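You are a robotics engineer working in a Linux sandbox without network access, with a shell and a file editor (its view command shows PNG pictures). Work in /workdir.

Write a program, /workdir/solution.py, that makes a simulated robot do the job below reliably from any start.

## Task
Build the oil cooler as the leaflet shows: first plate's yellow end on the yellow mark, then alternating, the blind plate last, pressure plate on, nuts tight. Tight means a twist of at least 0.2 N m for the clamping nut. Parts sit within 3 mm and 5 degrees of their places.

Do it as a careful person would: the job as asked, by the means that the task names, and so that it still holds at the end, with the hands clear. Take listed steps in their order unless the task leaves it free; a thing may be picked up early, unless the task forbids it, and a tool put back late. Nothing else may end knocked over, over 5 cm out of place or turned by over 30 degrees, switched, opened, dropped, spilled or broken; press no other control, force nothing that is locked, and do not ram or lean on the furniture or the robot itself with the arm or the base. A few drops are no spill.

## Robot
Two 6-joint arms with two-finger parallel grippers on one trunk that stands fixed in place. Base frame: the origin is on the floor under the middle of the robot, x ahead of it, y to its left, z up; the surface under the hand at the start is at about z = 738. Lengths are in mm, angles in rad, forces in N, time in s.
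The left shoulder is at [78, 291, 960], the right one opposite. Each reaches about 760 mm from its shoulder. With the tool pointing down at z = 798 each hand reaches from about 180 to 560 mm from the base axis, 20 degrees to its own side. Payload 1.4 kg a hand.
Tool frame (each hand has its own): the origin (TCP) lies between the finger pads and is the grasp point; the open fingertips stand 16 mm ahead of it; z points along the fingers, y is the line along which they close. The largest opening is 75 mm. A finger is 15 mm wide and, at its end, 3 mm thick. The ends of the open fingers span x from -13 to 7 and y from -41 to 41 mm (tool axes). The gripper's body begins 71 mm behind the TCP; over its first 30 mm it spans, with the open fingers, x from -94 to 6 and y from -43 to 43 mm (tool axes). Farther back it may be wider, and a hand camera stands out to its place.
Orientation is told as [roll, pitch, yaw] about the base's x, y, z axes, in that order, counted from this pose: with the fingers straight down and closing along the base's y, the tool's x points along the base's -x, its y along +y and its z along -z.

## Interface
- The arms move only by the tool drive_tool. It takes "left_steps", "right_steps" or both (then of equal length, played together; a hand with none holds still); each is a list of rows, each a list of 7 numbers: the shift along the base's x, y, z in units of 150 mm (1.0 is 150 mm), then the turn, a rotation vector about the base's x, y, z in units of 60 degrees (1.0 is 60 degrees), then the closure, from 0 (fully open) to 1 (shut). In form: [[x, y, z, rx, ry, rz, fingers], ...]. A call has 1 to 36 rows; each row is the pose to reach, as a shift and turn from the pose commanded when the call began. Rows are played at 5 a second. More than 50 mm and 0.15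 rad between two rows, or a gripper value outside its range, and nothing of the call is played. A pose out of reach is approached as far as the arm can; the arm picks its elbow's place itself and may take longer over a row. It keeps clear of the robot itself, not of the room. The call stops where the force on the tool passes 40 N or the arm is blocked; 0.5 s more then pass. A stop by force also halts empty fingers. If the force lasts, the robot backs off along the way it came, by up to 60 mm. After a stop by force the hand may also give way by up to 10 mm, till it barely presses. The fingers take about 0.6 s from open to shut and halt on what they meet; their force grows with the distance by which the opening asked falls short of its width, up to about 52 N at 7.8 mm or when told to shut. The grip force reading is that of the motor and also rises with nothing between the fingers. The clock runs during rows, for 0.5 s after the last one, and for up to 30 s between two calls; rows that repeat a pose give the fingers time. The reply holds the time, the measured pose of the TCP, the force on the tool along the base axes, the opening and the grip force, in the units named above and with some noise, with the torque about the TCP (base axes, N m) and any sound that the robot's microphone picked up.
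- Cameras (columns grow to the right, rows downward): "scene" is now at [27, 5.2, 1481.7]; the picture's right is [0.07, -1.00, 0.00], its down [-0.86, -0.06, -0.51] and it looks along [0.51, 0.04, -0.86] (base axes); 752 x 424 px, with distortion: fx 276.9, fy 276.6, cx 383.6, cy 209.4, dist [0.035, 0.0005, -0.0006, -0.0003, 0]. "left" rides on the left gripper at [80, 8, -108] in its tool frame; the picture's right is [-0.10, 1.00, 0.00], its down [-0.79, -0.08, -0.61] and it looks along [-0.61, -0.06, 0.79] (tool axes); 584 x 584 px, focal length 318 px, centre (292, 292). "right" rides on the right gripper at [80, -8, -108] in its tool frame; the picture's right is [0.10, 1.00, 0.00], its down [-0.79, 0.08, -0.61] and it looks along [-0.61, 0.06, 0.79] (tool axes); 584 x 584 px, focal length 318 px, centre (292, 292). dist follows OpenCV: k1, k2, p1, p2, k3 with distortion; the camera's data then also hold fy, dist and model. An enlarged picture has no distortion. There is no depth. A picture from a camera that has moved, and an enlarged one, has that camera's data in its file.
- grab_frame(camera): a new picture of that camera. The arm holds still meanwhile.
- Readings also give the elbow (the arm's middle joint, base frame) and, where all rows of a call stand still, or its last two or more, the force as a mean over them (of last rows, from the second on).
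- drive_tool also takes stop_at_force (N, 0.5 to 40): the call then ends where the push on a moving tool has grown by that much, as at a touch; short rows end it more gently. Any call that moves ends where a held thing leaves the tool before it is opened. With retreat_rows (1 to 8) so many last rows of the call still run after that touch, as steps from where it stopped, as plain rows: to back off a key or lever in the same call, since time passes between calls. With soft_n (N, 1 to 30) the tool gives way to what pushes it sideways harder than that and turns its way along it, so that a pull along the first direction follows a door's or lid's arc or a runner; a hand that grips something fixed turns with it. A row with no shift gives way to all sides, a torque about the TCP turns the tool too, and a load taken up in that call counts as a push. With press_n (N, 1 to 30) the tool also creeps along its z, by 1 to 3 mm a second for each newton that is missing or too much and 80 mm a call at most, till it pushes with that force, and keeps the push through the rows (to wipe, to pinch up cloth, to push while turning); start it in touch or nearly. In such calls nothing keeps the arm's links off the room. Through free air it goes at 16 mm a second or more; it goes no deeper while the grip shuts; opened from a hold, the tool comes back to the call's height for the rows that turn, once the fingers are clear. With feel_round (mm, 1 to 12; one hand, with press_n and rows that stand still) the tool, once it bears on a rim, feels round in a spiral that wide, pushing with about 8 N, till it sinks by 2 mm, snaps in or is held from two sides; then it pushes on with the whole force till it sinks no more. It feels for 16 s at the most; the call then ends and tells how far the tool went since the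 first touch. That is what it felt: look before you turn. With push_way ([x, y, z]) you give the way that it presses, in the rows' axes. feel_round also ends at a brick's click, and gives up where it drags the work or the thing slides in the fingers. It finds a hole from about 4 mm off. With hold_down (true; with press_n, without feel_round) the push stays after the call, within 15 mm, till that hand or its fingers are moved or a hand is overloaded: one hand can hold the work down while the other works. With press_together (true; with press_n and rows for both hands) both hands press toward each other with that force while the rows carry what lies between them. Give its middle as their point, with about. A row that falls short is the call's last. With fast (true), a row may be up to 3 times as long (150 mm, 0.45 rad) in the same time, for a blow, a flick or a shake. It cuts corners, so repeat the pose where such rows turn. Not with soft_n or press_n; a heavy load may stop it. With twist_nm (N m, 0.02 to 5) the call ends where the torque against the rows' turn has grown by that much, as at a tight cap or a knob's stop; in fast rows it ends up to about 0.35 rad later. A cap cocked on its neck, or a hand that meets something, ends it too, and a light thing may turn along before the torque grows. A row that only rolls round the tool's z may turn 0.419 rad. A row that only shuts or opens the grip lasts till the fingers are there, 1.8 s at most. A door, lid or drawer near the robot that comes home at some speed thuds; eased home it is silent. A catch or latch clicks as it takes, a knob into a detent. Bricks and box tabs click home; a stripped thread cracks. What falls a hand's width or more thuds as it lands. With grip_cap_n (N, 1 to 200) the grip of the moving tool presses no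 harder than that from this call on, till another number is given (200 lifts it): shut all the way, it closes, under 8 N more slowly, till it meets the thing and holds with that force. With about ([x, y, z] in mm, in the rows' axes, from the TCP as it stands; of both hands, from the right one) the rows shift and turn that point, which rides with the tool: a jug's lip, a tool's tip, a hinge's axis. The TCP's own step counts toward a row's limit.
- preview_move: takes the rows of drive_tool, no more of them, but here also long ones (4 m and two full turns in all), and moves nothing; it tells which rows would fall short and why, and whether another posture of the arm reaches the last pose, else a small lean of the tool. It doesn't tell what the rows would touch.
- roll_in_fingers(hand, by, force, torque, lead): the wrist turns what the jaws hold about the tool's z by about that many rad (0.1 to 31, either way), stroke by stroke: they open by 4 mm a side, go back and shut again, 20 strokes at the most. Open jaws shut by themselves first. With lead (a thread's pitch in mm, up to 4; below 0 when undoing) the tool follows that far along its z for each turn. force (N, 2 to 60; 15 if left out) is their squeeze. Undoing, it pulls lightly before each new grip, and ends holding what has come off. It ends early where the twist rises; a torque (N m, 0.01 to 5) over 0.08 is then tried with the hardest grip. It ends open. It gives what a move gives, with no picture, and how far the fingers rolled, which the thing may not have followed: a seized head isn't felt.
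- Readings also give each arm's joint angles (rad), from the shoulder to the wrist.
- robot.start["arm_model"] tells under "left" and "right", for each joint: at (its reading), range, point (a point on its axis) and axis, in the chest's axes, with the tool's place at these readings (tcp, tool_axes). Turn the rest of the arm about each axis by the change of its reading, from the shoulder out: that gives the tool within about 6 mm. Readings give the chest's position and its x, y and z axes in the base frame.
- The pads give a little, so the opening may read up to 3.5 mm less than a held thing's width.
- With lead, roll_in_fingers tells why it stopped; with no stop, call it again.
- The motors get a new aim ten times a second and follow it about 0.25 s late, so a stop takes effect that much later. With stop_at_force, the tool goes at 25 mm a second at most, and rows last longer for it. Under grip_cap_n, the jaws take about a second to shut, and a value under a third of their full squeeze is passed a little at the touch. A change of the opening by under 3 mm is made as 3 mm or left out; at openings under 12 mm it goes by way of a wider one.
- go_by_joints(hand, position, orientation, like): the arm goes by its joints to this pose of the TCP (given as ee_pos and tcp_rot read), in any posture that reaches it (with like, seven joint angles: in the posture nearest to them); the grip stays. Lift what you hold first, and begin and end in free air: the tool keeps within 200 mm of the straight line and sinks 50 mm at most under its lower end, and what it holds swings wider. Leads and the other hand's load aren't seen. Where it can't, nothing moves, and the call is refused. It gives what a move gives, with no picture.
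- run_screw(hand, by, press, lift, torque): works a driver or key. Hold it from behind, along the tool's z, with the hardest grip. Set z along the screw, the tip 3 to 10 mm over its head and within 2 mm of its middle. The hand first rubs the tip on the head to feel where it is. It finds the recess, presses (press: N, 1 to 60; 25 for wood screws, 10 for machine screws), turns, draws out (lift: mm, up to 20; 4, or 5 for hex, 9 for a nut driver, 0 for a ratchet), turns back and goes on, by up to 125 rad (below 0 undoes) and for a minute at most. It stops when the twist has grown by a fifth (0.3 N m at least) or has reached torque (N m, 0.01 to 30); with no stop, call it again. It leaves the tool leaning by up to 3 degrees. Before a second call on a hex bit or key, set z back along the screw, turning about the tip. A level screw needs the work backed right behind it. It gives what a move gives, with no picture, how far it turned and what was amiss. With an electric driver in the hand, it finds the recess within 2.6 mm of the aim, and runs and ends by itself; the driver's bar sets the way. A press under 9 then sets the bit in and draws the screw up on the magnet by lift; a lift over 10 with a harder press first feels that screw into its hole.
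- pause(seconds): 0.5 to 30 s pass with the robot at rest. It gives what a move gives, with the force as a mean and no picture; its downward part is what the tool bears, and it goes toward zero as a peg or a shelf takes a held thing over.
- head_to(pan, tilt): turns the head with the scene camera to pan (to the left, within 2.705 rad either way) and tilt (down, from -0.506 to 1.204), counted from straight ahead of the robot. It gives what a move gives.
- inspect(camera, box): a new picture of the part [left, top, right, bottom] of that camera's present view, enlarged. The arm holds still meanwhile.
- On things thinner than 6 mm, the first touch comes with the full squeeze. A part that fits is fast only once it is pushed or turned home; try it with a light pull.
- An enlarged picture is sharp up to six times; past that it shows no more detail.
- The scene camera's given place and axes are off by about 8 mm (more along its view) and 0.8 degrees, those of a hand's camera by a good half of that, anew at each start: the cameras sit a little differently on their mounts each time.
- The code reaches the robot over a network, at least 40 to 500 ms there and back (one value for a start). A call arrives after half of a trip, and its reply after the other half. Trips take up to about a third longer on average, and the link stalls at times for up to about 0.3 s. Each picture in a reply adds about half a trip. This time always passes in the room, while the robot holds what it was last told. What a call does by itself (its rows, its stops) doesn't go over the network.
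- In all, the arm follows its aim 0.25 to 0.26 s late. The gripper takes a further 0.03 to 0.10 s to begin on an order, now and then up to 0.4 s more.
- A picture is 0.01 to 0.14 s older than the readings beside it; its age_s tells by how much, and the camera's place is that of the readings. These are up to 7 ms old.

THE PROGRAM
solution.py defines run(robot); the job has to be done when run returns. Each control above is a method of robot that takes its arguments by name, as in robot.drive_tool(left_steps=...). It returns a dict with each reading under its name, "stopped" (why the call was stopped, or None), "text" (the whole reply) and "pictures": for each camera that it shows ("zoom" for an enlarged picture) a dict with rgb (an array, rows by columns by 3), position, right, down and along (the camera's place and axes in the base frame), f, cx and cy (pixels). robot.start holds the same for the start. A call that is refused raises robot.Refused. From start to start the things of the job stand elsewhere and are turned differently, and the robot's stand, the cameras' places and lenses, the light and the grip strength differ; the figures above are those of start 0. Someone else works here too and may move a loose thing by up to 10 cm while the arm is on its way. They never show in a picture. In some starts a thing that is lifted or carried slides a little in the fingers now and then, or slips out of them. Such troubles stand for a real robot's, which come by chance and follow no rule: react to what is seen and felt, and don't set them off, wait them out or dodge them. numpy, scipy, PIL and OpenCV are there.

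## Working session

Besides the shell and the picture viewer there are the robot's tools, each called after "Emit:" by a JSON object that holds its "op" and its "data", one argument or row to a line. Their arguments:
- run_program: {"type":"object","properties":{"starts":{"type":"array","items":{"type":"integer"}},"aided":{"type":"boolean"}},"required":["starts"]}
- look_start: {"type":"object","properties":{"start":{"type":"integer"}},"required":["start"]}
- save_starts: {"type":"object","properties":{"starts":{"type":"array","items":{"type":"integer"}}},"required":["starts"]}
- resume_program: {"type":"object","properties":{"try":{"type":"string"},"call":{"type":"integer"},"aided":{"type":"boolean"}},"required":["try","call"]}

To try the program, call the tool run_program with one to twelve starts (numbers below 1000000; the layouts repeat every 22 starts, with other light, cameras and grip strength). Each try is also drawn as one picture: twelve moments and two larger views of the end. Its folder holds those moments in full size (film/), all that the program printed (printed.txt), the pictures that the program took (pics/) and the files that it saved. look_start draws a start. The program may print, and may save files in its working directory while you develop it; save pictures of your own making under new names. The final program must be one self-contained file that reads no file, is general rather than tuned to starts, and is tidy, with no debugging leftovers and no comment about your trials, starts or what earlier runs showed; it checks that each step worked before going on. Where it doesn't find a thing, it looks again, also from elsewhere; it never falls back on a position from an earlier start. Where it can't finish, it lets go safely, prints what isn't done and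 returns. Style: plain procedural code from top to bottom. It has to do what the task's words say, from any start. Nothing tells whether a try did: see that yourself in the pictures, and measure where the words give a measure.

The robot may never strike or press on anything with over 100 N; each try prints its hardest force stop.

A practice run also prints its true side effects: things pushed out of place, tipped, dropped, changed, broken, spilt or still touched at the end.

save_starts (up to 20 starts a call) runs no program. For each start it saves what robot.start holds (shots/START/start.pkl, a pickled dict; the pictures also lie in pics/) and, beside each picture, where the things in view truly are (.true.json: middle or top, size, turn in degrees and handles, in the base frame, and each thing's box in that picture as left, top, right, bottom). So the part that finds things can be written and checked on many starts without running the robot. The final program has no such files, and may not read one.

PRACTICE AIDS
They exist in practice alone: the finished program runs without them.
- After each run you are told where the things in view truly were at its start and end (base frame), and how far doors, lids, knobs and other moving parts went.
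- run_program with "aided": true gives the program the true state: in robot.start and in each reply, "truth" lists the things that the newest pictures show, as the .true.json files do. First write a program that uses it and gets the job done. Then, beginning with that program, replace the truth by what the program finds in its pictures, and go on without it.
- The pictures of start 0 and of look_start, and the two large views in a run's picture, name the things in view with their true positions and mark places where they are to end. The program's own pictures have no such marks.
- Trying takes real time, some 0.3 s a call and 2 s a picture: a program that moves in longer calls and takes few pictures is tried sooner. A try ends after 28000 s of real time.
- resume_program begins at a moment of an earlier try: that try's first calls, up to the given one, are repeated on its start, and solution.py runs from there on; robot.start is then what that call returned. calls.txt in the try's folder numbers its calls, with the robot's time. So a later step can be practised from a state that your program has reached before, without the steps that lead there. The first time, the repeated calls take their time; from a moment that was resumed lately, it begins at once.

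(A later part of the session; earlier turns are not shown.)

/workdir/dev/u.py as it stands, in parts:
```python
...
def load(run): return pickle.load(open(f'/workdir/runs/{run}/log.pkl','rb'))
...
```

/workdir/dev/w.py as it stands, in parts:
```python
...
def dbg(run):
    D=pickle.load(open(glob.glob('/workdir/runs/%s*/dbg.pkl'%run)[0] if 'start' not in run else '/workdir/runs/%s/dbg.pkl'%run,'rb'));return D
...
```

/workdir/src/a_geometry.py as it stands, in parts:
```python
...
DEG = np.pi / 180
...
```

```bash
cd /workdir && cat src/h_job.py src/z_debug.py build.sh dev/w.py dev/show.py dev/n.sh dev/m.py; ls runs | tail -20; ls dev
```

```text
# ---------------------------------------------------------------- the job

def clear_hands():
    """Puts back what a hand still holds, and takes both hands away."""
    keep_readings(world["robot"].pause(seconds=0.5))
    for hand, arm in arms.items():
        if arm["grip"] and arm["opening"] > arm["grip"]["width"] - 5:
            with contextlib.suppress(Trouble):
                put_down(hand, *arm["taken"])
        arm.update(grip=None, load=0.0)
        if not is_parked(hand):
            set_fingers(hand, min(75, arm["opening"] + 10))
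            withdraw(hand)


def persist(step, *arguments):
    """Does a step. After any trouble it frees the hands, looks over the table anew and tries again."""
    for attempt in range(10):
        try:
            return step(*arguments, attempt)
        except Trouble as trouble:
            print(f"Looking again: {trouble}.")
            note("TROUBLE", trouble, truth(""))  #dbg
            clear_hands()
            survey(by_hand=isinstance(trouble, Missing))
    raise Trouble("the step failed ten times")


def take(kind, blind, seats):
    """Gets a part into a hand that can bring it onto one of the seats; gives that hand and the base as it sees it."""
    for _ in range(6):
        parts = [part for part in world["parts"][kind] if part["blind"] == blind]
        part, hand, grip, rest = next_move(kind, parts, seats)
        note("PLAN", kind, seats[0][:3, 3], part["pose"], hand, grip["hold"], rest if rest is not None else "")  #dbg
        make_ready(hand, grip["opening"])
        base = sight_seat(hand, kind, grip, seats) if rest is None else None
        pick(hand, kind, part, grip)
        if rest is None:
            return hand, base
        put_down(hand, kind, rest)
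        world["parts"][kind].append(dict(part, pose=rest))
        if kind == "nut":
            survey()
    raise Trouble(f"the {kind} did not come within reach")


def fit_plate(kind, blind, seats, attempt):
    if attempt:
        pic = cooler_picture()
        if any(is_seated(pic, kind, seat) for seat in seats):
            return
    stack_part(*take(kind, blind, seats), kind, seats)


def fit_nut(stud, attempt):
    seats = [nut_seat(stud, turn * DEG) for turn in range(0, 360, 15)]
    if stud not in world["studs taken"]:
        set_nut_on(*take("nut", False, seats), seats)
        world["studs taken"].append(stud)
    run_nut_down(stud)


def tighten_nuts(attempt):
    """Goes round the nuts crosswise until all of them are found tight, since each of them eases the others."""
    for stud in STUDS if attempt else ():
        fit_nut(stud, attempt)
    if not any(all([tighten_nut(stud) for stud in STUDS]) for _ in range(4)):
        raise Trouble("the nuts do not stay tight")
    pic = cooler_picture()
    if max(gap_under_nut(pic, stud) for stud in STUDS) > 1.5:
        raise Trouble("a nut is not down on the pressure plate")


def get_ready():
    for hand in SIDE:
        park(hand)
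    find_base()
    calibrate()
    map_clutter(survey())
    plates, covers = [[part["pose"] for part in world["parts"][kind]] for kind in ("plate", "cover")]
    spots = [(A + B)[:2, 3] / 2 for A, B in itertools.combinations(plates, 2) if norm((A - B)[:2, 3]) < 100]
    spots += [apply(T, [x, 0, 0])[:2] for T in covers for x in (-70, 0, 70)]
    world["rests"] = dict(plate=plates, cover=covers, nut=[pose([*spot, world["table"] + NUT_HEIGHT]) for spot in spots])


def run(robot):
    begin(robot)
    steps = [("finding the parts", get_ready, ())]
    for k in range(9):
        seat = pose([0, 0, (k + 0.5) * PLATE_STEP], rz(k * np.pi))
        steps.append((f"channel plate {k + 1}" if k < 8 else "the blind plate", persist, (fit_plate, "plate", k == 8, [seat])))
    seats = [pose([0, 0, COVER_TOP], rz(turn)) for turn in (0, np.pi)]
    steps.append(("the pressure plate", persist, (fit_plate, "cover", False, seats)))
    back_first = sorted(STUDS, key=lambda stud: stud[1])
    steps += [(f"nut {k + 1}", persist, (fit_nut, stud)) for k, stud in enumerate(back_first)]
    steps.append(("tightening the nuts", persist, (tighten_nuts,)))
    steps = steps[resumed(robot):]  #dbg
    try:
        while steps:
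            _, step, arguments = steps[0]
            step(*arguments)
            del steps[0]
            checkpoint(16 - len(steps))  #dbg
    except (Trouble, robot.Refused) as trouble:
        print(f"Stopped: {trouble}. Not done: {', '.join(step[0] for step in steps)}.")
    try:
        clear_hands()
    except (Trouble, robot.Refused) as trouble:
        print(f"The hands could not be taken away: {trouble}.")
    fetch_picture("scene"); note("FINAL", truth("plate"), truth("nut"))  #dbg

# ---- development only
import pickle, time, traceback
np.set_printoptions(suppress=True, linewidth=250, precision=2)
DBG = dict(calls=[], pics=[], trace=[], n=0, t0=time.time(), truth=None, last=None)
def fmt(a):
    if isinstance(a, (float, np.floating)): return "%.2f" % a
    if isinstance(a, np.ndarray) and a.shape == (4, 4): return str(np.r_[a[:3, 3], Rotation.from_matrix(a[:3, :3]).as_euler("xyz") / DEG])
    if isinstance(a, (list, tuple)): return "(" + ", ".join(fmt(b) for b in a) + ")"
    return str(a)
def note(*a):
    with open("notes.txt", "a") as f: print("[c%d p%d %ds]" % (DBG["n"], len(DBG["pics"]) - 1, time.time() - DBG["t0"]), *[fmt(b) for b in a], file=f)
def trace(tag, **k): DBG["trace"].append(dict(tag=tag, call=DBG["n"], pic=len(DBG["pics"]) - 1, **k))
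def checkpoint(name, **k):
    pickle.dump(({a: b for a, b in world.items() if a != "robot"}, arms, k), open("state_%s.pkl" % name, "wb")); note("CHECKPOINT", name)
def restore(robot, path):
    w, a, k = pickle.load(open(path, "rb")); world.update(w, robot=robot); arms.update(a); return k
RESUME = None
_begin = begin
def begin(robot):
    if RESUME is None: _begin(robot)
def resumed(robot):
    if RESUME is None: return 0
    restore(robot, "/workdir/runs/%s/state_%d.pkl" % RESUME[:2]); DBG["n"] = RESUME[2]; return RESUME[1]
def truth(name, near=None):
    t = [x for x in DBG["truth"] or [] if name in x["name"]]
    if near is not None and t: t = [min(t, key=lambda x: norm(np.array(x["centre"]) - near))]
    return [(x["centre"], x["yaw"], x["tilt"]) for x in t]
class Spy:
    def __init__(self, robot): self.r = robot; self.start = robot.start; self.Refused = robot.Refused
    def __getattr__(self, name):
        def call(**k):
            r = getattr(self.r, name)(**k); DBG["n"] += 1
            if r.get("truth"): DBG["truth"] = r["truth"]
            if "time_s" in r: DBG["last"] = r
            DBG["calls"].append((name, k, {a: b for a, b in r.items() if a != "pictures"}))
            if "sound" in r["text"] or "heard" in r["text"]: note("SOUND", [l for l in r["text"].split("\n") if "sound" in l or "heard" in l])
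            for p in r.get("pictures", {}).values():
                DBG["pics"].append(dict(p, rgb=cv2.imencode(".jpg", p["rgb"][..., ::-1], [1, 96, cv2.IMWRITE_JPEG_SAMPLING_FACTOR, cv2.IMWRITE_JPEG_SAMPLING_FACTOR_444])[1], cam=k.get("camera"), call=DBG["n"], truth=r.get("truth"), opening={h: a.get("opening") for h, a in arms.items()}))
            return r
        return call
_run = run
def run(robot):
    try: _run(Spy(robot))
    except Exception: note(traceback.format_exc()); print(traceback.format_exc()[-700:])
    note("END", DBG["last"] and DBG["last"]["time_s"])
    pickle.dump(dict(DBG, arms=arms, world={a: b for a, b in world.items() if a != "robot"}), open("dbg.pkl", "wb"))
#!/bin/bash
# build.sh [experiment.py] : development build;  build.sh final : clean build
cd /workdir/src
if [ "$1" = final ]; then cat [a-y]_*.py | grep -v '#dbg$' > ../solution.py
else cat [a-y]_*.py $1 z_debug.py > ../solution.py; fi
python -m py_compile ../solution.py; rm -rf ../__pycache__
# loads the solution's modules into one namespace for offline tests
import glob,pickle,time,sys
for f in sorted(glob.glob('/workdir/src/[a-y]_*.py')): exec(compile(open(f).read(),f,'exec'))
from u import load,sheet
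np.set_printoptions(suppress=True,linewidth=200,precision=2)
def note(*a,**k): pass
def draw(pic,model,T,im=None,k=1):
    im=cv2.resize(pic['rgb'],None,fx=k,fy=k,interpolation=cv2.INTER_CUBIC) if im is None else im
    C=inv(pic['pose'])@T
    m=match(pic,model,C,2)
    if m:
      for u,f,w in zip(pixels(pic,apply(C,m[0])),m[2],m[3]):
        cv2.circle(im,tuple(int(x) for x in np.round(((u+.5)*k-.5)*4)),4,(0,255,0) if w>.5 and norm(u-f)<1 else (255,0,0),-1,cv2.LINE_AA,2)
    return im
def dbg(run):
    D=pickle.load(open(glob.glob('/workdir/runs/%s*/dbg.pkl'%run)[0] if 'start' not in run else '/workdir/runs/%s/dbg.pkl'%run,'rb'));return D
def rgb(D,i): return np.ascontiguousarray(cv2.imdecode(D['pics'][i]['rgb'],1)[...,::-1])
def trace(*a,**k): pass
def hpic(D,i):
    p=dict(D['pics'][i],rgb=rgb(D,i));h=p['cam']
    if h=='scene': return prepare(p,D['world']['scene']['pose'])
    arms.update(D['arms']);a=arms[h];a['play']=0;a['read']=camera_pose(p)@inv(a['given mount']);tool=tool_pose(h);a['opening']=p['opening'][h]
    return mask_gripper(prepare(p,tool@a['mount']),tool,p['opening'][h])
from w import *
ims=[];lab=[]
for a in sys.argv[1:-2]:
    run,I=a.split('=');D=dbg(run)
    for i in ([int(a) for a in I.split(',')] if ':' not in I else range(*[int(a) for a in I.split(':')])): ims.append(rgb(D,i));lab.append('%s %d'%(run[9:],i))
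sheet(ims,int(sys.argv[-2]),'a.png',float(sys.argv[-1]),lab)
#!/bin/bash
# n.sh RUN from to : notes between call numbers
grep -E '^\[c' /workdir/runs/$1/notes.txt | awk -v a=$2 -v b=$3 '{n=substr($1,3)+0; if(n>=a&&n<=b)print}' | sed -E 's/  +/ /g' | cut -c1-${4:-200}
# margins of runs
import re,glob,sys,numpy as np
def arr(s): return np.array(s.split(),float)
for d in sorted(sum([glob.glob('/workdir/runs/%s*'%r) for r in sys.argv[1:]],[])):
    try: N=open(d+'/notes.txt').read()
    except: continue
    def low(pat,n=2):
        v=sorted((float(m[1]),int(m[0])) for m in re.findall(r' p(\d+) \d+s\] '+pat,N));return ' '.join('%.2f(p%d)'%x for x in v[:n])
    print('==',d[14:],re.findall(r'\[c.*END.*',N),'hovers',N.count('] hover'),'nut at',N.count('] nut at'),'plans',N.count('] PLAN'),'downs',N.count('] down'),'lying',N.count('] lying'),'gaps',N.count('] GAP'),'sounds',N.count('SOUND'))
    print('   base',low(r'base \[.*\] ([\d.]+)',3),'| lying',low(r'lying \w+ \[.*\] ([\d.]+)'),'| held',low(r'held \w+ \[.*\] ([\d.]+)'),'| seated',low(r'SEATED\? \[.*\] ([\d.]+)',1),'| view',low(r'view \w+ ([\d.]+)',1),'| fingers',low(r'fingers \w+ \[.*\] ([\d.]+)',1))
    B=np.array([arr(m) for m in re.findall(r'\] base \[(.*)\]',N)]);S=np.array([arr(m) for m in re.findall(r'SEATED\? \[(.*?)\]',N)])
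    P=[(float(a),arr(b)) for a,b in re.findall(r'on pins ([\d.]+) \[(.*)\]',N)]
    if len(S): print('   base off',np.abs(B).max(0).round(1),'seat off',np.abs(S).max(0).round(1),'on pins moved',[round(a,1) for a,b in P])
    for l in re.findall(r'\[c.*(?:TROUBLE|Error)[^(]*',N): print('   ',l[:150])
030_start6
031_start11
031_start13
031_start15
031_start6
032_start11
032_start12
032_start5
032_start6
033_start13
033_start15
033_start23
033_start24
033_start36
033_start38
033_start39
033_start40
033_start41
033_start44
033_start69
a.png
all.png
b.png
bases.pkl
c.png
cal
cl.py
clutter.png
e1.py
e10.py
e11.py
e12.py
e13.py
e14.py
e2.py
e3.py
e4.py
e5.py
e6.py
e7.py
e8.py
e9.py
ear.sh
ed.py
ed2.py
ed3.py
ed4.py
ed5.py
exp1.py
exp2.py
exp3.py
exp4.py
exp5.py
geo.pkl
geo.py
h.py
k.py
kin.py
m.py
n.sh
names.py
rep.py
show.py
slips.py
src_before_hover
src_before_nuts
st.py
sum.sh
t1.pkl
t1.py
t10.py
t11.py
t12.py
t13.py
t14.py
t15.py
t16.py
t17.py
t18.py
t19.py
t2.pkl
t2.py
t20.py
t21.py
t22.py
t23.py
t24.py
t25.py
t26.py
t27.py
t28.py
t29.py
t3.py
t30.py
t31.py
t32.py
t33.py
t34.py
t35.py
t36.py
t37.py
t38.py
t39.py
t4.py
t40.py
t41.py
t42.py
t43.py
t44.py
t45.py
t46.py
t47.py
t48.py
t49.py
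t5.pkl
t5.py
t50.py
t51.py
t52.py
t53.py
t54.py
t55.py
t56.py
t57.py
t58.py
t59.py
t6.py
t60.py
t7.pkl
t7.py
t8.py
t9.pkl
t9.py
tr.py
u.py
v.py
w.py
```

```bash
cd /workdir/dev && grep -n -E "TROUBLE|SURVEY|PLAN" ../runs/033_start40/notes.txt | sed -E 's/  +/ /g' | cut -c1-260 | sed -n 8,18p; python show.py 033_start40=128:134 3 0.8
```

```text
139:[c211 p82 421s] PLAN plate [ 0. 0. 22.] [ 362.56 -132.79 776.3 0.01 -0.01 -100.96] left [ -5.48 0. 6.06 180. 31. 180. ] 
155:[c238 p90 455s] PLAN plate [ 0. 0. 26.] [ 622.75 -183.22 775.02 -0.21 -0.08 79.1 ] right [ -5.48 0.7 2.97 -174.17 30.87 -177. ] [ 362.56 -132.79 776.3 -0.01 0.01 79.04]
157:[c241 p91 460s] TROUBLE the plate does not lie where this hand can take it (((540.00, 99.00, 805.00), 87.00, 0), ((541.00, 100.00, 801.00), -93.00, 0), ((541.00, 100.00, 813.00), 87.00, 0), ((662.00, 335.00, 763.00), -89.00, 0), ((540.00, 100.00, 809.00), 
164:[c254 p100 488s] SURVEY ((plate, (([670.75 316.19 776.43 -0.16 0.01 88.95], False), ([ 622.71 -183.21 775.04 -0.2 -0.09 79.11], False), ([656.92 95.39 776.2 -0.14 0. 80.09], True), ([576.34 83.8 787.81 5.47 -2.49 -97.25], False))), (cover, (([411.1 92.37 7
167:[c255 p101 491s] PLAN plate [ 0. 0. 26.] [ 622.71 -183.21 775.04 -0.2 -0.09 79.11] right [-92.7 17.98 5.2 176. 0. -0. ] [ 362.56 -132.79 776.3 -0.01 0.01 79.04]
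174:[c274 p105 512s] PLAN plate [ 0. 0. 26.] [ 362.56 -132.79 776.3 -0.01 0.01 79.04] left [ 5.48 -0. 6.06 180. 31. -0. ] 
191:[c303 p114 547s] PLAN plate [ 0. 0. 30.] [670.75 316.19 776.43 -0.16 0.01 88.95] left [-88.43 19.58 2.31 163.03 19.19 -5.73] [494.83 319.24 776.57 -0.11 0.04 88.93]
198:[c320 p118 565s] PLAN plate [ 0. 0. 30.] [494.83 319.24 776.57 -0.11 0.04 88.93] left [ -5.48 0. 6.06 180. 31. 180. ] 
215:[c347 p127 605s] PLAN plate [ 0. 0. 34.] [656.92 95.39 776.2 -0.14 0. 80.09] left [ 94.82 20.67 2.6 -157.69 -9.27 176.22] [494.83 319.24 776.57 -0.11 0.04 88.93]
245:[c372 p131 626s] TROUBLE the left arm was stopped: stopped in row 15 (left hand): the held thing left the tool; the commanded pose is now the measured one (((540.00, 99.00, 805.00), 87.00, 0), ((541.00, 100.00, 801.00), -93.00, 0), ((541.00, 100.00, 813.00
250:[c383 p138 648s] SURVEY ((plate, (([591.2 85.3 778.36 7.83 -4. -98.25], False))), (cover, (([411.13 92.34 768.17 -0.13 0.04 90.47], False))), (nut, (([531.77 454.55 775.82 -0.11 0.11 -0. ], False), ([399.2 478.12 775.57 -0.13 0.13 -0. ], False), ([ 369.26 
```

View /workdir/dev/a.png

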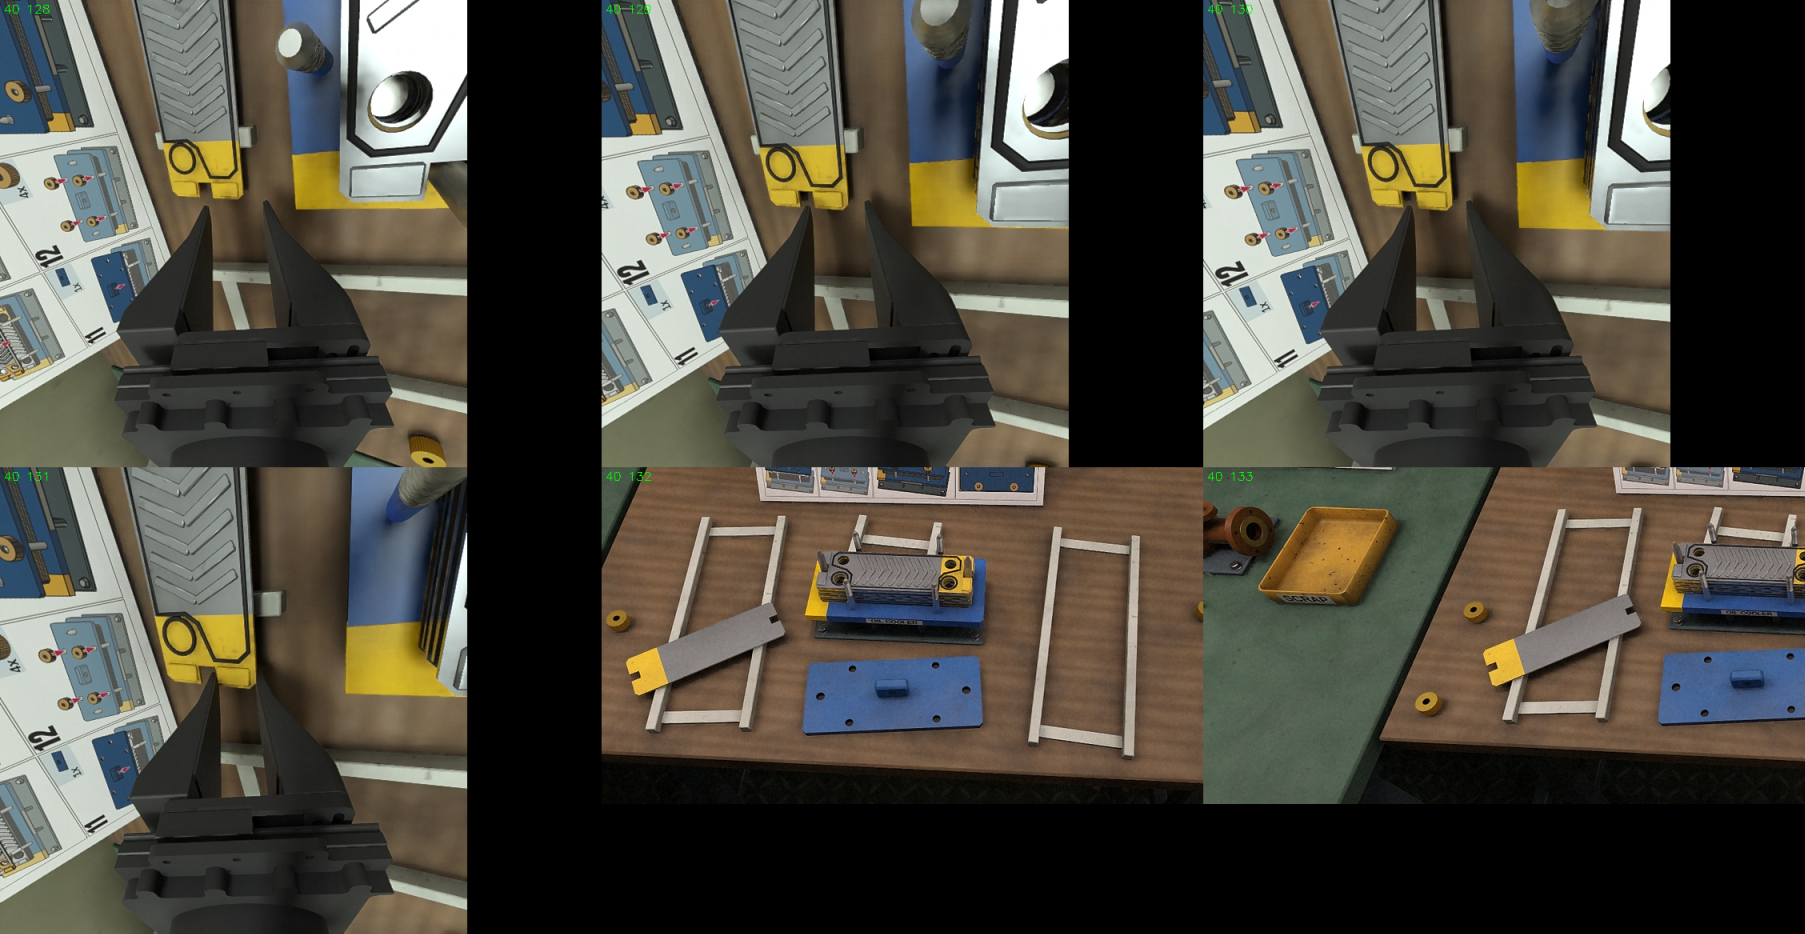

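```bash
cd /workdir/dev && cat slips.py | head -30; for r in ../runs/02[0-9]* ../runs/03*; do [ -f $r/notes.txt ] && grep -H -E "TROUBLE.*(left the tool|left the fingers|not seen in the fingers)" $r/notes.txt | sed -E 's/  +/ /g; s/\(\(.*//; s#../runs/##; s#/notes.txt##' | cut -c1-150; done; ls ../runs | grep -E '^0(2|3)' | tr '\n' ' '
```

```text
from w import *
for d in sorted(glob.glob('/workdir/runs/%s*'%sys.argv[1])):
  run=d.split('/')[-1];D=dbg(run);C=D['calls'];print(run)
  for i,(n,k,r) in enumerate(C):
    if r.get('stopped') and 'torque' not in r['stopped']:
        h='left' if 'left_steps' in k else 'right'
        prev=[c[2] for c in C[:i] if h+'_ee_pos' in c[2]][-2:];nx=[c[2] for c in C[i+1:] if h+'_ee_pos' in c[2]][:1]
        print(' ',i+1,h[0],r['stopped'][11:17],'/%d'%len(k[h+'_steps']),[(round(p['time_s']-r['time_s'],1),*np.round(p[h+'_ee_pos']).astype(int).tolist(),p[h+'_gripper_width'],p[h+'_grasp_force']) for p in prev+[r]],[(p[h+'_gripper_width'],p[h+'_grasp_force']) for p in nx],[l for c in C[i:i+3] for l in c[2]['text'].split('\n') if 'thud' in l])
020_start2:[c191 p65 275s] TROUBLE the left arm was stopped: stopped in row 5 (left hand): the held thing left the tool; the commanded pose is now the
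020_start2:[c208 p71 302s] TROUBLE the plate is not seen in the fingers 
024_start2:[c219 p72 273s] TROUBLE the plate is not seen in the fingers 
025_start2:[c254 p83 352s] TROUBLE the right arm was stopped: stopped in row 6 (right hand): the held thing left the tool; the commanded pose is now t
025_start2:[c412 p118 527s] TROUBLE the left arm was stopped: stopped in row 5 (left hand): the held thing left the tool; the commanded pose is now th
025_start7:[c271 p79 368s] TROUBLE the plate is not seen in the fingers 
025_start7:[c533 p127 887s] TROUBLE the left arm was stopped: stopped in row 12 (left hand): the held thing left the tool; the commanded pose is now t
025_start7:[c582 p139 976s] TROUBLE the left arm was stopped: stopped in row 13 (left hand): the held thing left the tool; the commanded pose is now t
025_start7:[c616 p147 1039s] TROUBLE the left arm was stopped: stopped in row 17 (left hand): the held thing left the tool; the commanded pose is now 
025_start7:[c636 p153 1076s] TROUBLE the left arm was stopped: stopped in row 17 (left hand): the held thing left the tool; the commanded pose is now 
025_start7:[c665 p161 1149s] TROUBLE the left arm was stopped: stopped in row 14 (left hand): the held thing left the tool; the commanded pose is now 
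025_start7:[c726 p173 1322s] TROUBLE the left arm was stopped: stopped in row 12 (left hand): the held thing left the tool; the commanded pose is now 
025_start7:[c768 p184 1371s] TROUBLE the right arm was stopped: stopped in row 4 (right hand): the held thing left the tool; the commanded pose is now
025_start7:[c788 p191 1393s] TROUBLE the right arm was stopped: stopped in row 7 (right hand): the held thing left the tool; the commanded pose is now
027_start3:[c473 p135 619s] TROUBLE the nut is not seen in the fingers 
027_start3:[c1414 p257 3118s] TROUBLE the left arm was stopped: stopped in row 11 (left hand): the held thing left the tool; the commanded pose is now
027_start3:[c1560 p276 3630s] TROUBLE the left arm was stopped: stopped in row 13 (left hand): the held thing left the tool; the commanded pose is now
027_start3:[c1610 p287 3758s] TROUBLE the left arm was stopped: stopped in row 12 (left hand): the held thing left the tool; the commanded pose is now
027_start3:[c1699 p296 4068s] TROUBLE the left arm was stopped: stopped in row 14 (left hand): the held thing left the tool; the commanded pose is now
027_start3:[c2209 p350 5625s] TROUBLE the left arm was stopped: stopped in row 14 (left hand): the held thing left the tool; the commanded pose is now
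027_start3:[c2243 p359 5722s] TROUBLE the left arm was stopped: stopped in row 14 (left hand): the held thing left the tool; the commanded pose is now
027_start3:[c2303 p370 5899s] TROUBLE the left arm was stopped: stopped in row 13 (left hand): the held thing left the tool; the commanded pose is now
027_start3:[c2351 p381 6000s] TROUBLE the left arm was stopped: stopped in row 12 (left hand): the held thing left the tool; the commanded pose is now
028_start7:[c152 p61 267s] TROUBLE the left arm was stopped: stopped in row 3 (left hand): the held thing left the tool; the commanded pose is now the
029_start12:[c704 p253 1576s] TROUBLE the left arm was stopped: stopped in row 3 (left hand): the held thing left the tool; the commanded pose is now 
029_start7:[c805 p298 1936s] TROUBLE the right arm was stopped: stopped in row 5 (right hand): the held thing left the tool; the commanded pose is now
033_start15:[c165 p66 353s] TROUBLE the right arm was stopped: stopped in row 4 (right hand): the held thing left the tool; the commanded pose is now 
033_start23:[c82 p43 240s] TROUBLE the left arm was stopped: stopped in row 7 (left hand): the held thing left the tool; the commanded pose is now the
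033_start24:[c76 p42 248s] TROUBLE the left arm was stopped: stopped in row 4 (left hand): the held thing left the tool; the commanded pose is now the
033_start24:[c383 p142 768s] TROUBLE the plate has left the fingers 
033_start39:[c568 p160 984s] TROUBLE the left arm was stopped: stopped in row 4 (left hand): the held thing left the tool; the commanded pose is now t
033_start40:[c372 p131 626s] TROUBLE the left arm was stopped: stopped in row 15 (left hand): the held thing left the tool; the commanded pose is now 
033_start69:[c297 p104 520s] TROUBLE the right arm was stopped: stopped in row 4 (right hand): the held thing left the tool; the commanded pose is now
033_start69:[c422 p143 677s] TROUBLE the left arm was stopped: stopped in row 6 (left hand): the held thing left the tool; the commanded pose is now t
020_start1 020_start2 021_start1 021_start2 022_start1 023_start1 024_start2 024_start7 025_start2 025_start7 026_start3 026_start5 026_start7 026_start8 027_start3 027_start8 028_start4 028_start5 028_start7 028_start8 029_start10 029_start12 029_start5 029_start6 029_start7 029_start9 030_start11 030_start12 030_start13 030_start14 030_start15 030_start16 030_start17 030_start18 030_start19 030_start22 030_start5 030_start6 031_start11 031_start13 031_start15 031_start6 032_start11 032_start12 032_start5 032_start6 033_start13 033_start15 033_start23 033_start24 033_start36 033_start38 033_start39 033_start40 033_start41 033_start44 033_start69 
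```

```bash
cd /workdir/dev; python - <<'E'
from w import *
D=dbg('033_start40')
import json
print([ (t['name'],t['centre'],t['yaw'],t['tilt']) for t in D['truth']])
s=pickle.load(open(glob.glob('/workdir/shots/*/start.pkl')[0],'rb'))
for j in s['arm_model']['left']['joints'] if 'joints' in s['arm_model']['left'] else s['arm_model']['left'].items(): print(j)
E
```

```text
[('channel plate', [540.0, 99.0, 805.0], 87.0, 0), ('channel plate', [541.0, 100.0, 801.0], -93.0, 0), ('channel plate', [541.0, 100.0, 813.0], 87.0, 0), ('channel plate', [541.0, 99.0, 829.0], 87.0, 0), ('channel plate', [540.0, 100.0, 809.0], -93.0, 0), ('channel plate', [540.0, 99.0, 817.0], -93.0, 0), ('channel plate', [541.0, 98.0, 821.0], 87.0, 0), ('channel plate', [541.0, 99.0, 825.0], -93.0, 0), ('blind plate', [471.0, 339.0, 763.0], -62.0, 180), ('pressure plate', [411.0, 101.0, 764.0], -87.0, 0), ('clamping nut', [383.0, 485.0, 755.0], -74.0, 0), ('clamping nut', [516.0, 467.0, 755.0], 13.0, 0), ('clamping nut', [385.0, -294.0, 755.0], -126.0, 0), ('clamping nut', [533.0, -303.0, 755.0], -110.0, 0), ('retaining cap', [357.0, -518.0, 754.0], -93.0, 0), ('filter candle', [423.0, -573.0, 818.0], -93.0, 0)]
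('at', [0.22113, 0.15341, 0.0, 1.55439, 1.44374, 1.56434, 0.22218])
('range', [[-2.58309, 3.01942], [-1.53589, 2.05949], [0.0, 0.0], [0.03491, 3.05433], [-1.53589, 1.53589], [0.03491, 3.10669], [-2.05949, 2.05949]])
('point', [[60.0, 300.0, -40.9], [79.5, 295.6, 0.0], [79.5, 295.6, 0.0], [118.9, 286.7, 260.9], [363.7, 231.7, 286.9], [401.5, 223.2, 212.5], [362.6, 231.8, 177.6]])
('axis', [[0.0, 0.0, -1.0], [0.2193, 0.9757, 0.0], [0.0, 0.0, 0.0], [0.2193, 0.9757, 0.0], [0.2193, 0.9757, 0.0], [0.9756, -0.2193, -0.01], [0.0112, 0.0041, 0.9999]])
('slides', [False, False, False, False, False, False, False])
('tcp', [317.1, 231.2, 47.1])
('tool_axes', [[-0.9999, -0.0012, 0.0112], [-0.0012, 1.0, -0.0041], [-0.0112, -0.0041, -0.9999]])
```

```bash
cd /workdir/dev && python slips.py 033 | cut -c1-260; python slips.py 029 | cut -c1-260; cat e12.py
```

```text
033_start13
033_start15
  165 r row 4  /29 [(-3.4, 510, -194, 759, 56.8, 57.2), (-2.1, 511, -194, 779, 56.8, 56.9), (0.0, 512, -195, 894, 0.0, 43.9)] [(0.0, 43.7)] []
  921 l row 2  /2 [(-2.4, 460, 83, 857, 24.0, 56.6), (-1.2, 462, 82, 858, 23.8, 57.2), (0.0, 470, 76, 861, 0.0, 40.2)] [(40.0, 0.1)] []
  961 r row 2  /2 [(-3.2, 457, 5, 856, 24.0, 56.7), (-1.7, 459, 5, 857, 24.4, 57.1), (0.0, 470, 15, 862, 0.0, 43.6)] [(40.0, 0.1)] []
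033_start23
  82 l row 7  /14 [(-4.2, 495, 263, 766, 56.8, 57.5), (-2.9, 498, 265, 788, 56.8, 58.0), (0.0, 502, 251, 910, 0.0, 41.8)] [(0.0, 41.3)] ['heard: thud']
033_start24
  76 l row 4  /13 [(-4.4, 550, 337, 771, 56.8, 50.6), (-2.8, 550, 337, 790, 56.8, 50.2), (0.0, 550, 337, 873, 0.0, 34.3)] [(0.0, 34.3)] []
033_start36
033_start38
033_start39
  568 l row 4  /18 [(-3.1, 387, -266, 765, 24.9, 56.3), (-1.9, 387, -266, 783, 24.9, 56.0), (0.0, 382, -253, 896, 0.0, 43.1)] [(0.0, 43.4)] []
033_start40
  372 l row 15 /17 [(-4.9, 650, 210, 767, 21.8, 50.9), (-3.6, 650, 210, 786, 21.8, 51.1), (0.0, 468, 423, 879, 0.0, 39.0)] [(0.0, 39.4)] []
033_start41
033_start44
033_start69
  297 r row 4  /34 [(-3.2, 606, -206, 758, 22.2, 59.0), (-1.9, 606, -206, 778, 22.2, 58.9), (0.0, 604, -209, 867, 0.0, 45.5)] [(0.0, 45.2)] []
  422 l row 6  /11 [(-2.9, 341, 148, 766, 13.8, 58.6), (-1.7, 341, 148, 787, 13.8, 58.9), (0.0, 350, 143, 921, 0.0, 45.4)] [(0.0, 45.3)] ['heard: thud']
029_start10
029_start12
  704 l row 3  /3 [(-3.1, 541, 454, 749, 40.1, 0.1), (-1.6, 541, 454, 749, 24.8, 56.3), (0.0, 544, 455, 771, 0.0, 42.2)] [(0.0, 42.0)] []
029_start5
  1160 l row 2  /2 [(-2.9, 485, 61, 867, 24.6, 53.8), (-1.6, 481, 64, 867, 23.8, 54.2), (0.0, 470, 72, 869, 0.0, 37.8)] [(40.0, 0.2)] []
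  1170 l row 2  /2 [(-2.6, 500, 61, 865, 24.0, 53.9), (-1.4, 502, 61, 866, 23.2, 53.6), (0.0, 508, 55, 870, 0.0, 42.1)] [(40.0, 0.0)] []
029_start6
029_start7
  805 r row 5  /12 [(-3.8, 460, -234, 754, 24.4, 55.0), (-2.3, 462, -234, 775, 24.4, 55.2), (0.0, 464, -233, 878, 0.0, 42.0)] [(0.0, 41.8)] []
029_start9
_fit_nut = fit_nut
def fit_nut(stud, attempt):
    if stud == STUDS[0] and not attempt:
        flip = pose([0, 0, -6], rx(np.pi)) @ pose([0, 0, 6])
        for k in range(2):
            nut = max(world["parts"]["nut"], key=lambda p: tilt_of(p["pose"]) - p["pose"][0, 3] / 2000)
            true = nut["pose"]; nut["pose"] = true @ flip
            _, hand, grip, rest = plan_righting([nut], 4)
            nut["pose"] = true
            note("FLIP", true, hand, rest @ flip)
            pick(hand, "nut", nut, dict(grip, hold=flip @ grip["hold"], up=flip[:3, :3] @ grip["up"]))
            put_down(hand, "nut", resting_nut([*rest[:2, 3], world["table"]], (rest @ flip)[:3, :3]))
            survey(k == 1)
    _fit_nut(stud, attempt)
```

```bash
cd /workdir/dev && python show.py 033_start15=67 033_start23=44 033_start24=43,143 033_start39=161,232 033_start69=105,144 028_start7=62 3 0.8
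```

```text
(no output)
```

View /workdir/dev/a.png

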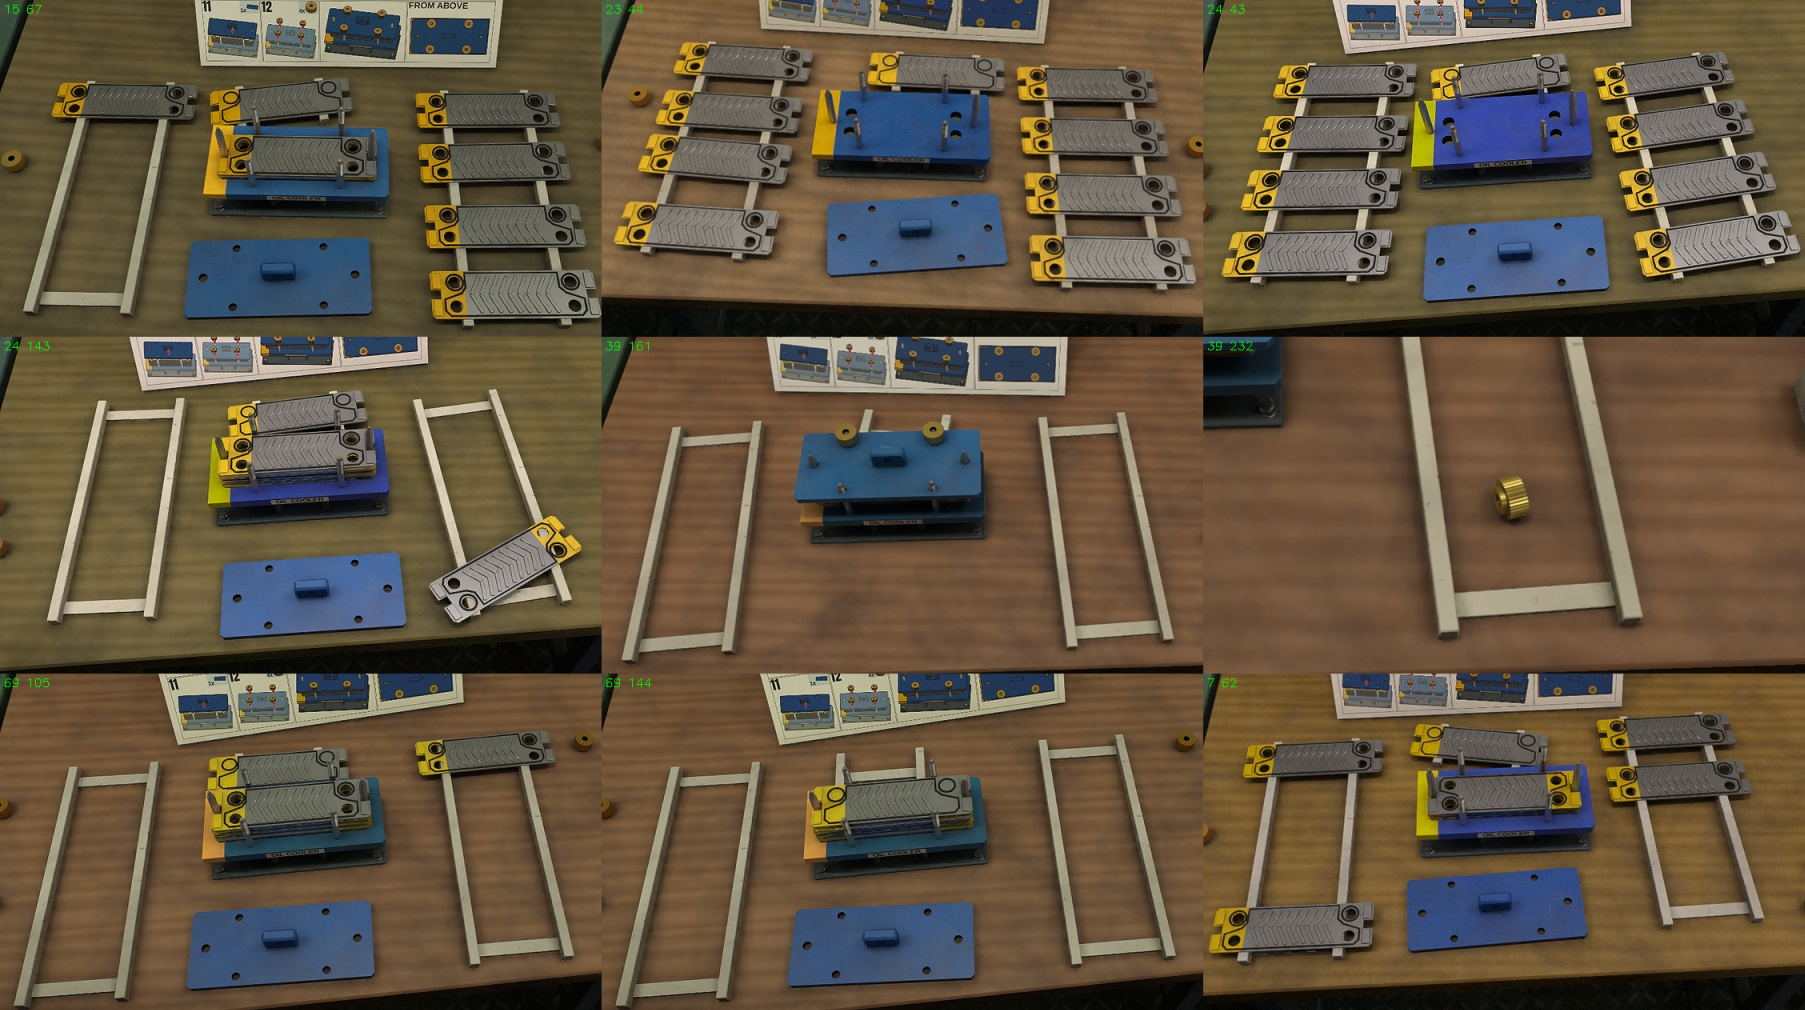

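```bash
cd /workdir/dev && cat > t61.py <<'E'
import re,glob,sys,numpy as np
np.set_printoptions(suppress=True,linewidth=200,precision=1)
def arr(s): return np.array(s.split(),float)
for d in sorted(sum([glob.glob('/workdir/runs/%s*'%r) for r in sys.argv[1:]],[])):
    N=open(d+'/notes.txt').read().split('\n')
    for i,l in enumerate(N):
        if 'PLAN plate' in l:
            A=[arr(a) for a in re.findall(r'\[([-\d. ]+)\]',l)]
            if abs(A[2][0])>80:
                out=[]
                for m in N[i+1:]:
                    if 'PLAN' in m: break
                    if '] held' in m: out.append(str(arr(re.findall(r'\[([-\d. ]+)\]',m)[0])[3:]))
                    if '] shut' in m: out.append(' '.join(m.split()[4:]))
                    if '] down' in m: out.append('dn'+str(arr(re.findall(r'\[([-\d. ]+)\]',m)[0])[:2]))
                    if 'TROUBLE' in m: out.append(m.split('TROUBLE')[1][:25])
                print(d[14:].replace('start',''),l.split()[0][1:],'l' if 'left' in l else 'r','lean %.0f tilt %.0f'%((A[2][3]+90)%180-90,-A[2][4]),'turn %.0f'%((A[3][5]-A[1][5]+180)%360-180),*out)
E
python t61.py 03
```

```text
032_11 c261 l lean 8 tilt -10 turn 180 dn[1.2 0.8] 22.50 23.37 [ 0.4 -0.3  1.7] [-0.3 -0.5 -0.3]
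032_11 c314 r lean 0 tilt 30 turn 10 dn[2.1 2.4] 22.20 23.60 [ 0.4  0.3 -1.6] [-0.4 -0.1  0.1]
032_12 c301 l lean 10 tilt -10 turn 0 dn[1.5 1.1] 22.30 23.24 [-0.1 -0.4 -0.7] [-0.4  0.2 -0.3]
032_12 c344 r lean -14 tilt -10 turn 180 dn[0.4 1.4] 22.20 22.90 [-0.2  0.9  0.1] [-0.  -0.1  0.2]
032_12 c395 l lean 17 tilt 19 turn -4 dn[1.4 4.4] dn[1.7 3.6] dn[1.9 1.7] 22.10 22.69 [ 0.1 -0.3  0.4] [ 2.7 -3.4  0.4]
032_5 c217 l lean 10 tilt -10 turn -0 dn[0.9 0.9] 22.30 23.24 [ 0.3 -0.1  1. ] [ 0.1  0.2 -0.3]
032_5 c264 r lean -13 tilt -20 turn 0 dn[1.9 1. ] 22.30 23.08 [-0.2  0.6 -0.9] [ 0.1  0.7 -0.6]
032_5 c316 l lean 16 tilt 10 turn 2 dn[0.7 2.5] 22.30 22.69 [0.3 0.3 0.6] [ 0.1  0.  -0. ]
032_6 c259 l lean 8 tilt -10 turn -0 dn[0.6 0.7] 22.30 23.37 [-0.1 -0.1  0.5] [-0.1 -0.1  0. ]
032_6 c312 r lean -12 tilt -10 turn -0 dn[3.1 0.9] dn[2.7 1.4] 22.30 23.08 [-0.2  0.4  0.4] [ 0.3  0.2 -0.1]
032_6 c376 l lean 18 tilt -0 turn 9 dn[2.5 1.2] 22.00 22.44 [-0.2  0.   2.1] [ 0.1 -0.1 -0. ]
033_13 c247 l lean 8 tilt -10 turn -0 dn[1.2 1.2] 22.40 23.37 [ 0.2  0.6 -0.4] [-0.5 -0.  -0.2]
033_13 c291 l lean 8 tilt 10 turn 0 dn[1. 1.] 22.40 23.37 [-0.3 -0.2  0.1] [-0.1 -0.2  0. ]
033_15 c341 l lean 2 tilt -0 turn -9 dn[0.5 0.3] 22.20 23.59 [-0.3 -0.3  0. ] [-0.1  0.3 -0.1]
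033_23 c272 r lean -8 tilt -10 turn -0 dn[1.3 0.1] 22.40 23.37 [ 0.3  0.8 -2.2] [-0.3 -0.3  0.3]
033_23 c317 l lean 17 tilt -19 turn -0 dn[1.2 3.6] dn[2.1 1.1] 22.40 22.69 [ 0.1 -0.2  1.1] [ 0.  -0.1 -0.1]
033_23 c374 r lean -12 tilt 10 turn 2 dn[1.6 1.2] 22.40 23.08 [ 0.6  0.2 -0.4] [0.9 0.2 0.6]
033_24 c296 l lean 11 tilt -20 turn -0 dn[1.1 1. ] 0.00 23.24  the fingers did not clos
033_24 c319 l lean 9 tilt -20 turn -1 dn[1.3 4.4] dn[1.3 0.8] 22.30 23.37 [-0.3 -0.6  1. ] [-0.1  0.2 -0.3]
033_24 c371 r lean -18 tilt -10 turn 180 dn[0.9 1.5] 22.00 22.44 [ 0.   0.3 -0.8]  the plate has left the f
033_24 c419 l lean 0 tilt 30 turn -9 dn[1.4 1.1] 22.30 23.60 [0.2 0.1 0.8] [-0.5 -0.  -0. ]
033_36 c245 r lean -6 tilt -10 turn -0 dn[0.8 0.3] 22.30 23.47 [-0.   0.8 -0.8] [-0.1 -0.1  0.2]
033_36 c300 l lean 11 tilt -20 turn -0 dn[0.8 0.4] 22.30 23.24 [ 0.2 -0.3  1.1] [ 0.1 -0.2  0.1]
033_36 c343 l lean 7 tilt 30 turn -10 dn[1.3 0.1] 22.30 23.47 [-0.2 -0.2  0.8] [-0.4  0.  -0. ]
033_38 c279 l lean 6 tilt -0 turn 180 dn[0.8 0.4] 22.10 23.47 [-0.  -0.1  0.5] [ 0.  -0.1 -0.2]
033_38 c331 r lean -6 tilt -0 turn 4 dn[1.5 2.9] 22.10 23.47 [ 0.1  0.5 -0.1] [-0.3 -0.2  0.1]
033_39 c264 r lean -8 tilt -10 turn 180 dn[0.8 1.1] 22.40 23.37 [ 0.3  0.9 -0.9] [0.  0.7 0.1]
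033_39 c314 l lean 8 tilt -10 turn 11 dn[0.2 1. ] 22.20 23.37 [-0.4 -0.2  0.1] [-0.5  0.3 -0.3]
033_40 c255 r lean -4 tilt -0 turn -0 dn[0.4 1.1] 22.30 23.54 [0.4 4.5 0.6] [-0.9  0.2 -0.1]
033_40 c303 l lean -17 tilt -19 turn -0 dn[1.7 2.4] 22.30 22.69 [-0.3  0.5  0.2] [-0.1  0.1  0. ]
033_40 c347 l lean 22 tilt 9 turn 9 dn[1.2 3.5] dn[1.4 1.9] 21.80 21.88 [-0.3 -0.2 -0.1]  the left arm was stopped  no plate was found that   no plate was found that   no plate was found that   no plate was found that   no plate was found that   no plate was found that   no plate was found that   no plate was found that   no plate was found that 
033_41 c303 l lean -19 tilt -19 turn 0 dn[1.9 2.3] 22.00 22.44 [ 0.  -0.4  0.5] [ 0.   0.4 -0.3]
033_41 c351 l lean 18 tilt -10 turn 176 dn[1.8 3.2] dn[0.1 2.5] 22.00 22.44 [-0.1 -0.3 -0.1] [ 0.3 -0.2  0. ]
033_44 c262 l lean -11 tilt -20 turn -0 dn[1.  0.2] 22.60 23.24 [-0.2  0.2 -0.2] [-0.   0.   0.1]
033_44 c305 l lean 4 tilt -0 turn -2 dn[0.5 0.7] 22.20 23.54 [ 0.4 -0.4 -0. ] [-0.2  0.2 -0.2]
033_69 c284 r lean -12 tilt -10 turn 180 dn[0.3 0.7] 22.20 23.08 [-0.1  0.1  0.3]  the right arm was stoppe
033_69 c310 r lean -14 tilt -10 turn 178 dn[0.7 0.6] 22.20 22.90 [-0.2  0.2  0.5] [-0.2  0.3 -0.2]
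033_69 c354 l lean 2 tilt -0 turn -1 dn[0.1 1.2] 22.40 23.59 [-0.1 -0.3  1. ] [-0.1  0.1 -0.2]
```

```bash
cd /workdir/dev && cat > c.py <<'E'
from w import *
D=dbg(sys.argv[1]);h=sys.argv[4]
for i in range(int(sys.argv[2])-1,int(sys.argv[3])):
    n,k,r=D['calls'][i]
    if h+'_ee_pos' in r: print(i+1,n,len(k.get(h+'_steps',[])),r['time_s'],np.array(r[h+'_ee_pos']),(np.array(r[h+'_tcp_rot'])/DEG).round(0),r[h+'_gripper_width'],r[h+'_grasp_force'],np.array(r[h+'_ft_force']),(r['stopped'] or '')[:60],[l for l in r['text'].split('\n') if 'heard' in l])
    else: print(i+1,n,k.get('camera'))
E
python c.py 033_start24 377 386 right; python c.py 033_start40 365 374 left; python show.py 033_start24=140,141,142 033_start40=131 4 0.7
```

```text
377 drive_tool 1 687.1 [ 643.9 -201.3  773.3] [ 17. -10. -80.] 31.0 0.1 [-8.  -2.   0.7]  []
378 drive_tool 3 688.6 [ 649.7 -200.9  766.4] [ 17. -10. -80.] 31.0 0.2 [ 0.9 -0.3  0.8]  []
379 drive_tool 1 689.8 [ 648.3 -201.5  764. ] [ 17. -10. -80.] 31.0 0.1 [-4.4 -0.7  0.7]  []
380 drive_tool 2 691.3 [ 648.8 -201.2  764.2] [ 17. -10. -80.] 22.0 49.8 [-5.6 -1.4 -0.8]  []
381 drive_tool 3 692.9 [ 649.8 -201.8  783. ] [ 17. -10. -80.] 22.0 49.9 [ 0.4  0.3 -2.3]  []
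382 grab_frame right
383 drive_tool 35 701.5 [397.1 -60.2 816.2] [ 18. -11. 100.] 2.9 50.0 [-1.6 -1.5  8.6]  []
384 pause 0 703.0 [397.2 -60.4 816.3] [ 18. -11. 100.] 2.9 49.8 [-1.5 -0.6  6.2]  []
385 drive_tool 2 704.5 [398.3 -59.9 800.5] [ 19. -11. 100.] 12.8 0.0 [-1.2 -0.2  0.4]  []
386 drive_tool 8 707.0 [408.4 -58.3 892.8] [ 13. -13. 101.] 12.8 0.0 [4.6 4.1 0.8]  []
365 drive_tool 1 483.8 [645.8 212.2 777.5] [-20.  10.  78.] 30.7 0.0 [-0.9 -0.8  0.5]  []
366 drive_tool 3 484.9 [649.1 208.9 767.1] [-20.  10.  78.] 30.7 0.1 [-9.7  0.6  1.1]  []
367 drive_tool 1 485.8 [650.  210.  767.6] [-20.  10.  78.] 30.7 0.1 [7.4 0.1 2.1]  []
368 drive_tool 1 486.5 [650.  209.7 767.4] [-21.  10.  78.] 30.7 0.1 [ 0.9 -0.2  0. ]  []
369 drive_tool 2 487.7 [650.3 209.7 767.3] [-21.  10.  78.] 21.8 50.9 [ 5.3  0.  -0.7]  []
370 drive_tool 3 489.0 [650.3 210.3 785.7] [-21.  10.  78.] 21.8 51.1 [-6.1 -0.4 -0.7]  []
371 grab_frame left
372 drive_tool 17 492.6 [467.6 423.  879.4] [-21.  11.  87.] 0.0 39.0 [ 0.4 -0.3  1.5] stopped in row 15 (left hand): the held thing left the tool; []
373 pause 0 493.6 [467.3 422.9 879.2] [-21.  11.  87.] 0.0 39.4 [-0.8 -0.4 -0.2]  []
374 drive_tool 2 494.8 [467.4 422.6 879.2] [-21.  11.  87.] 9.9 0.0 [ 0.3  1.  -0.1]  []
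```

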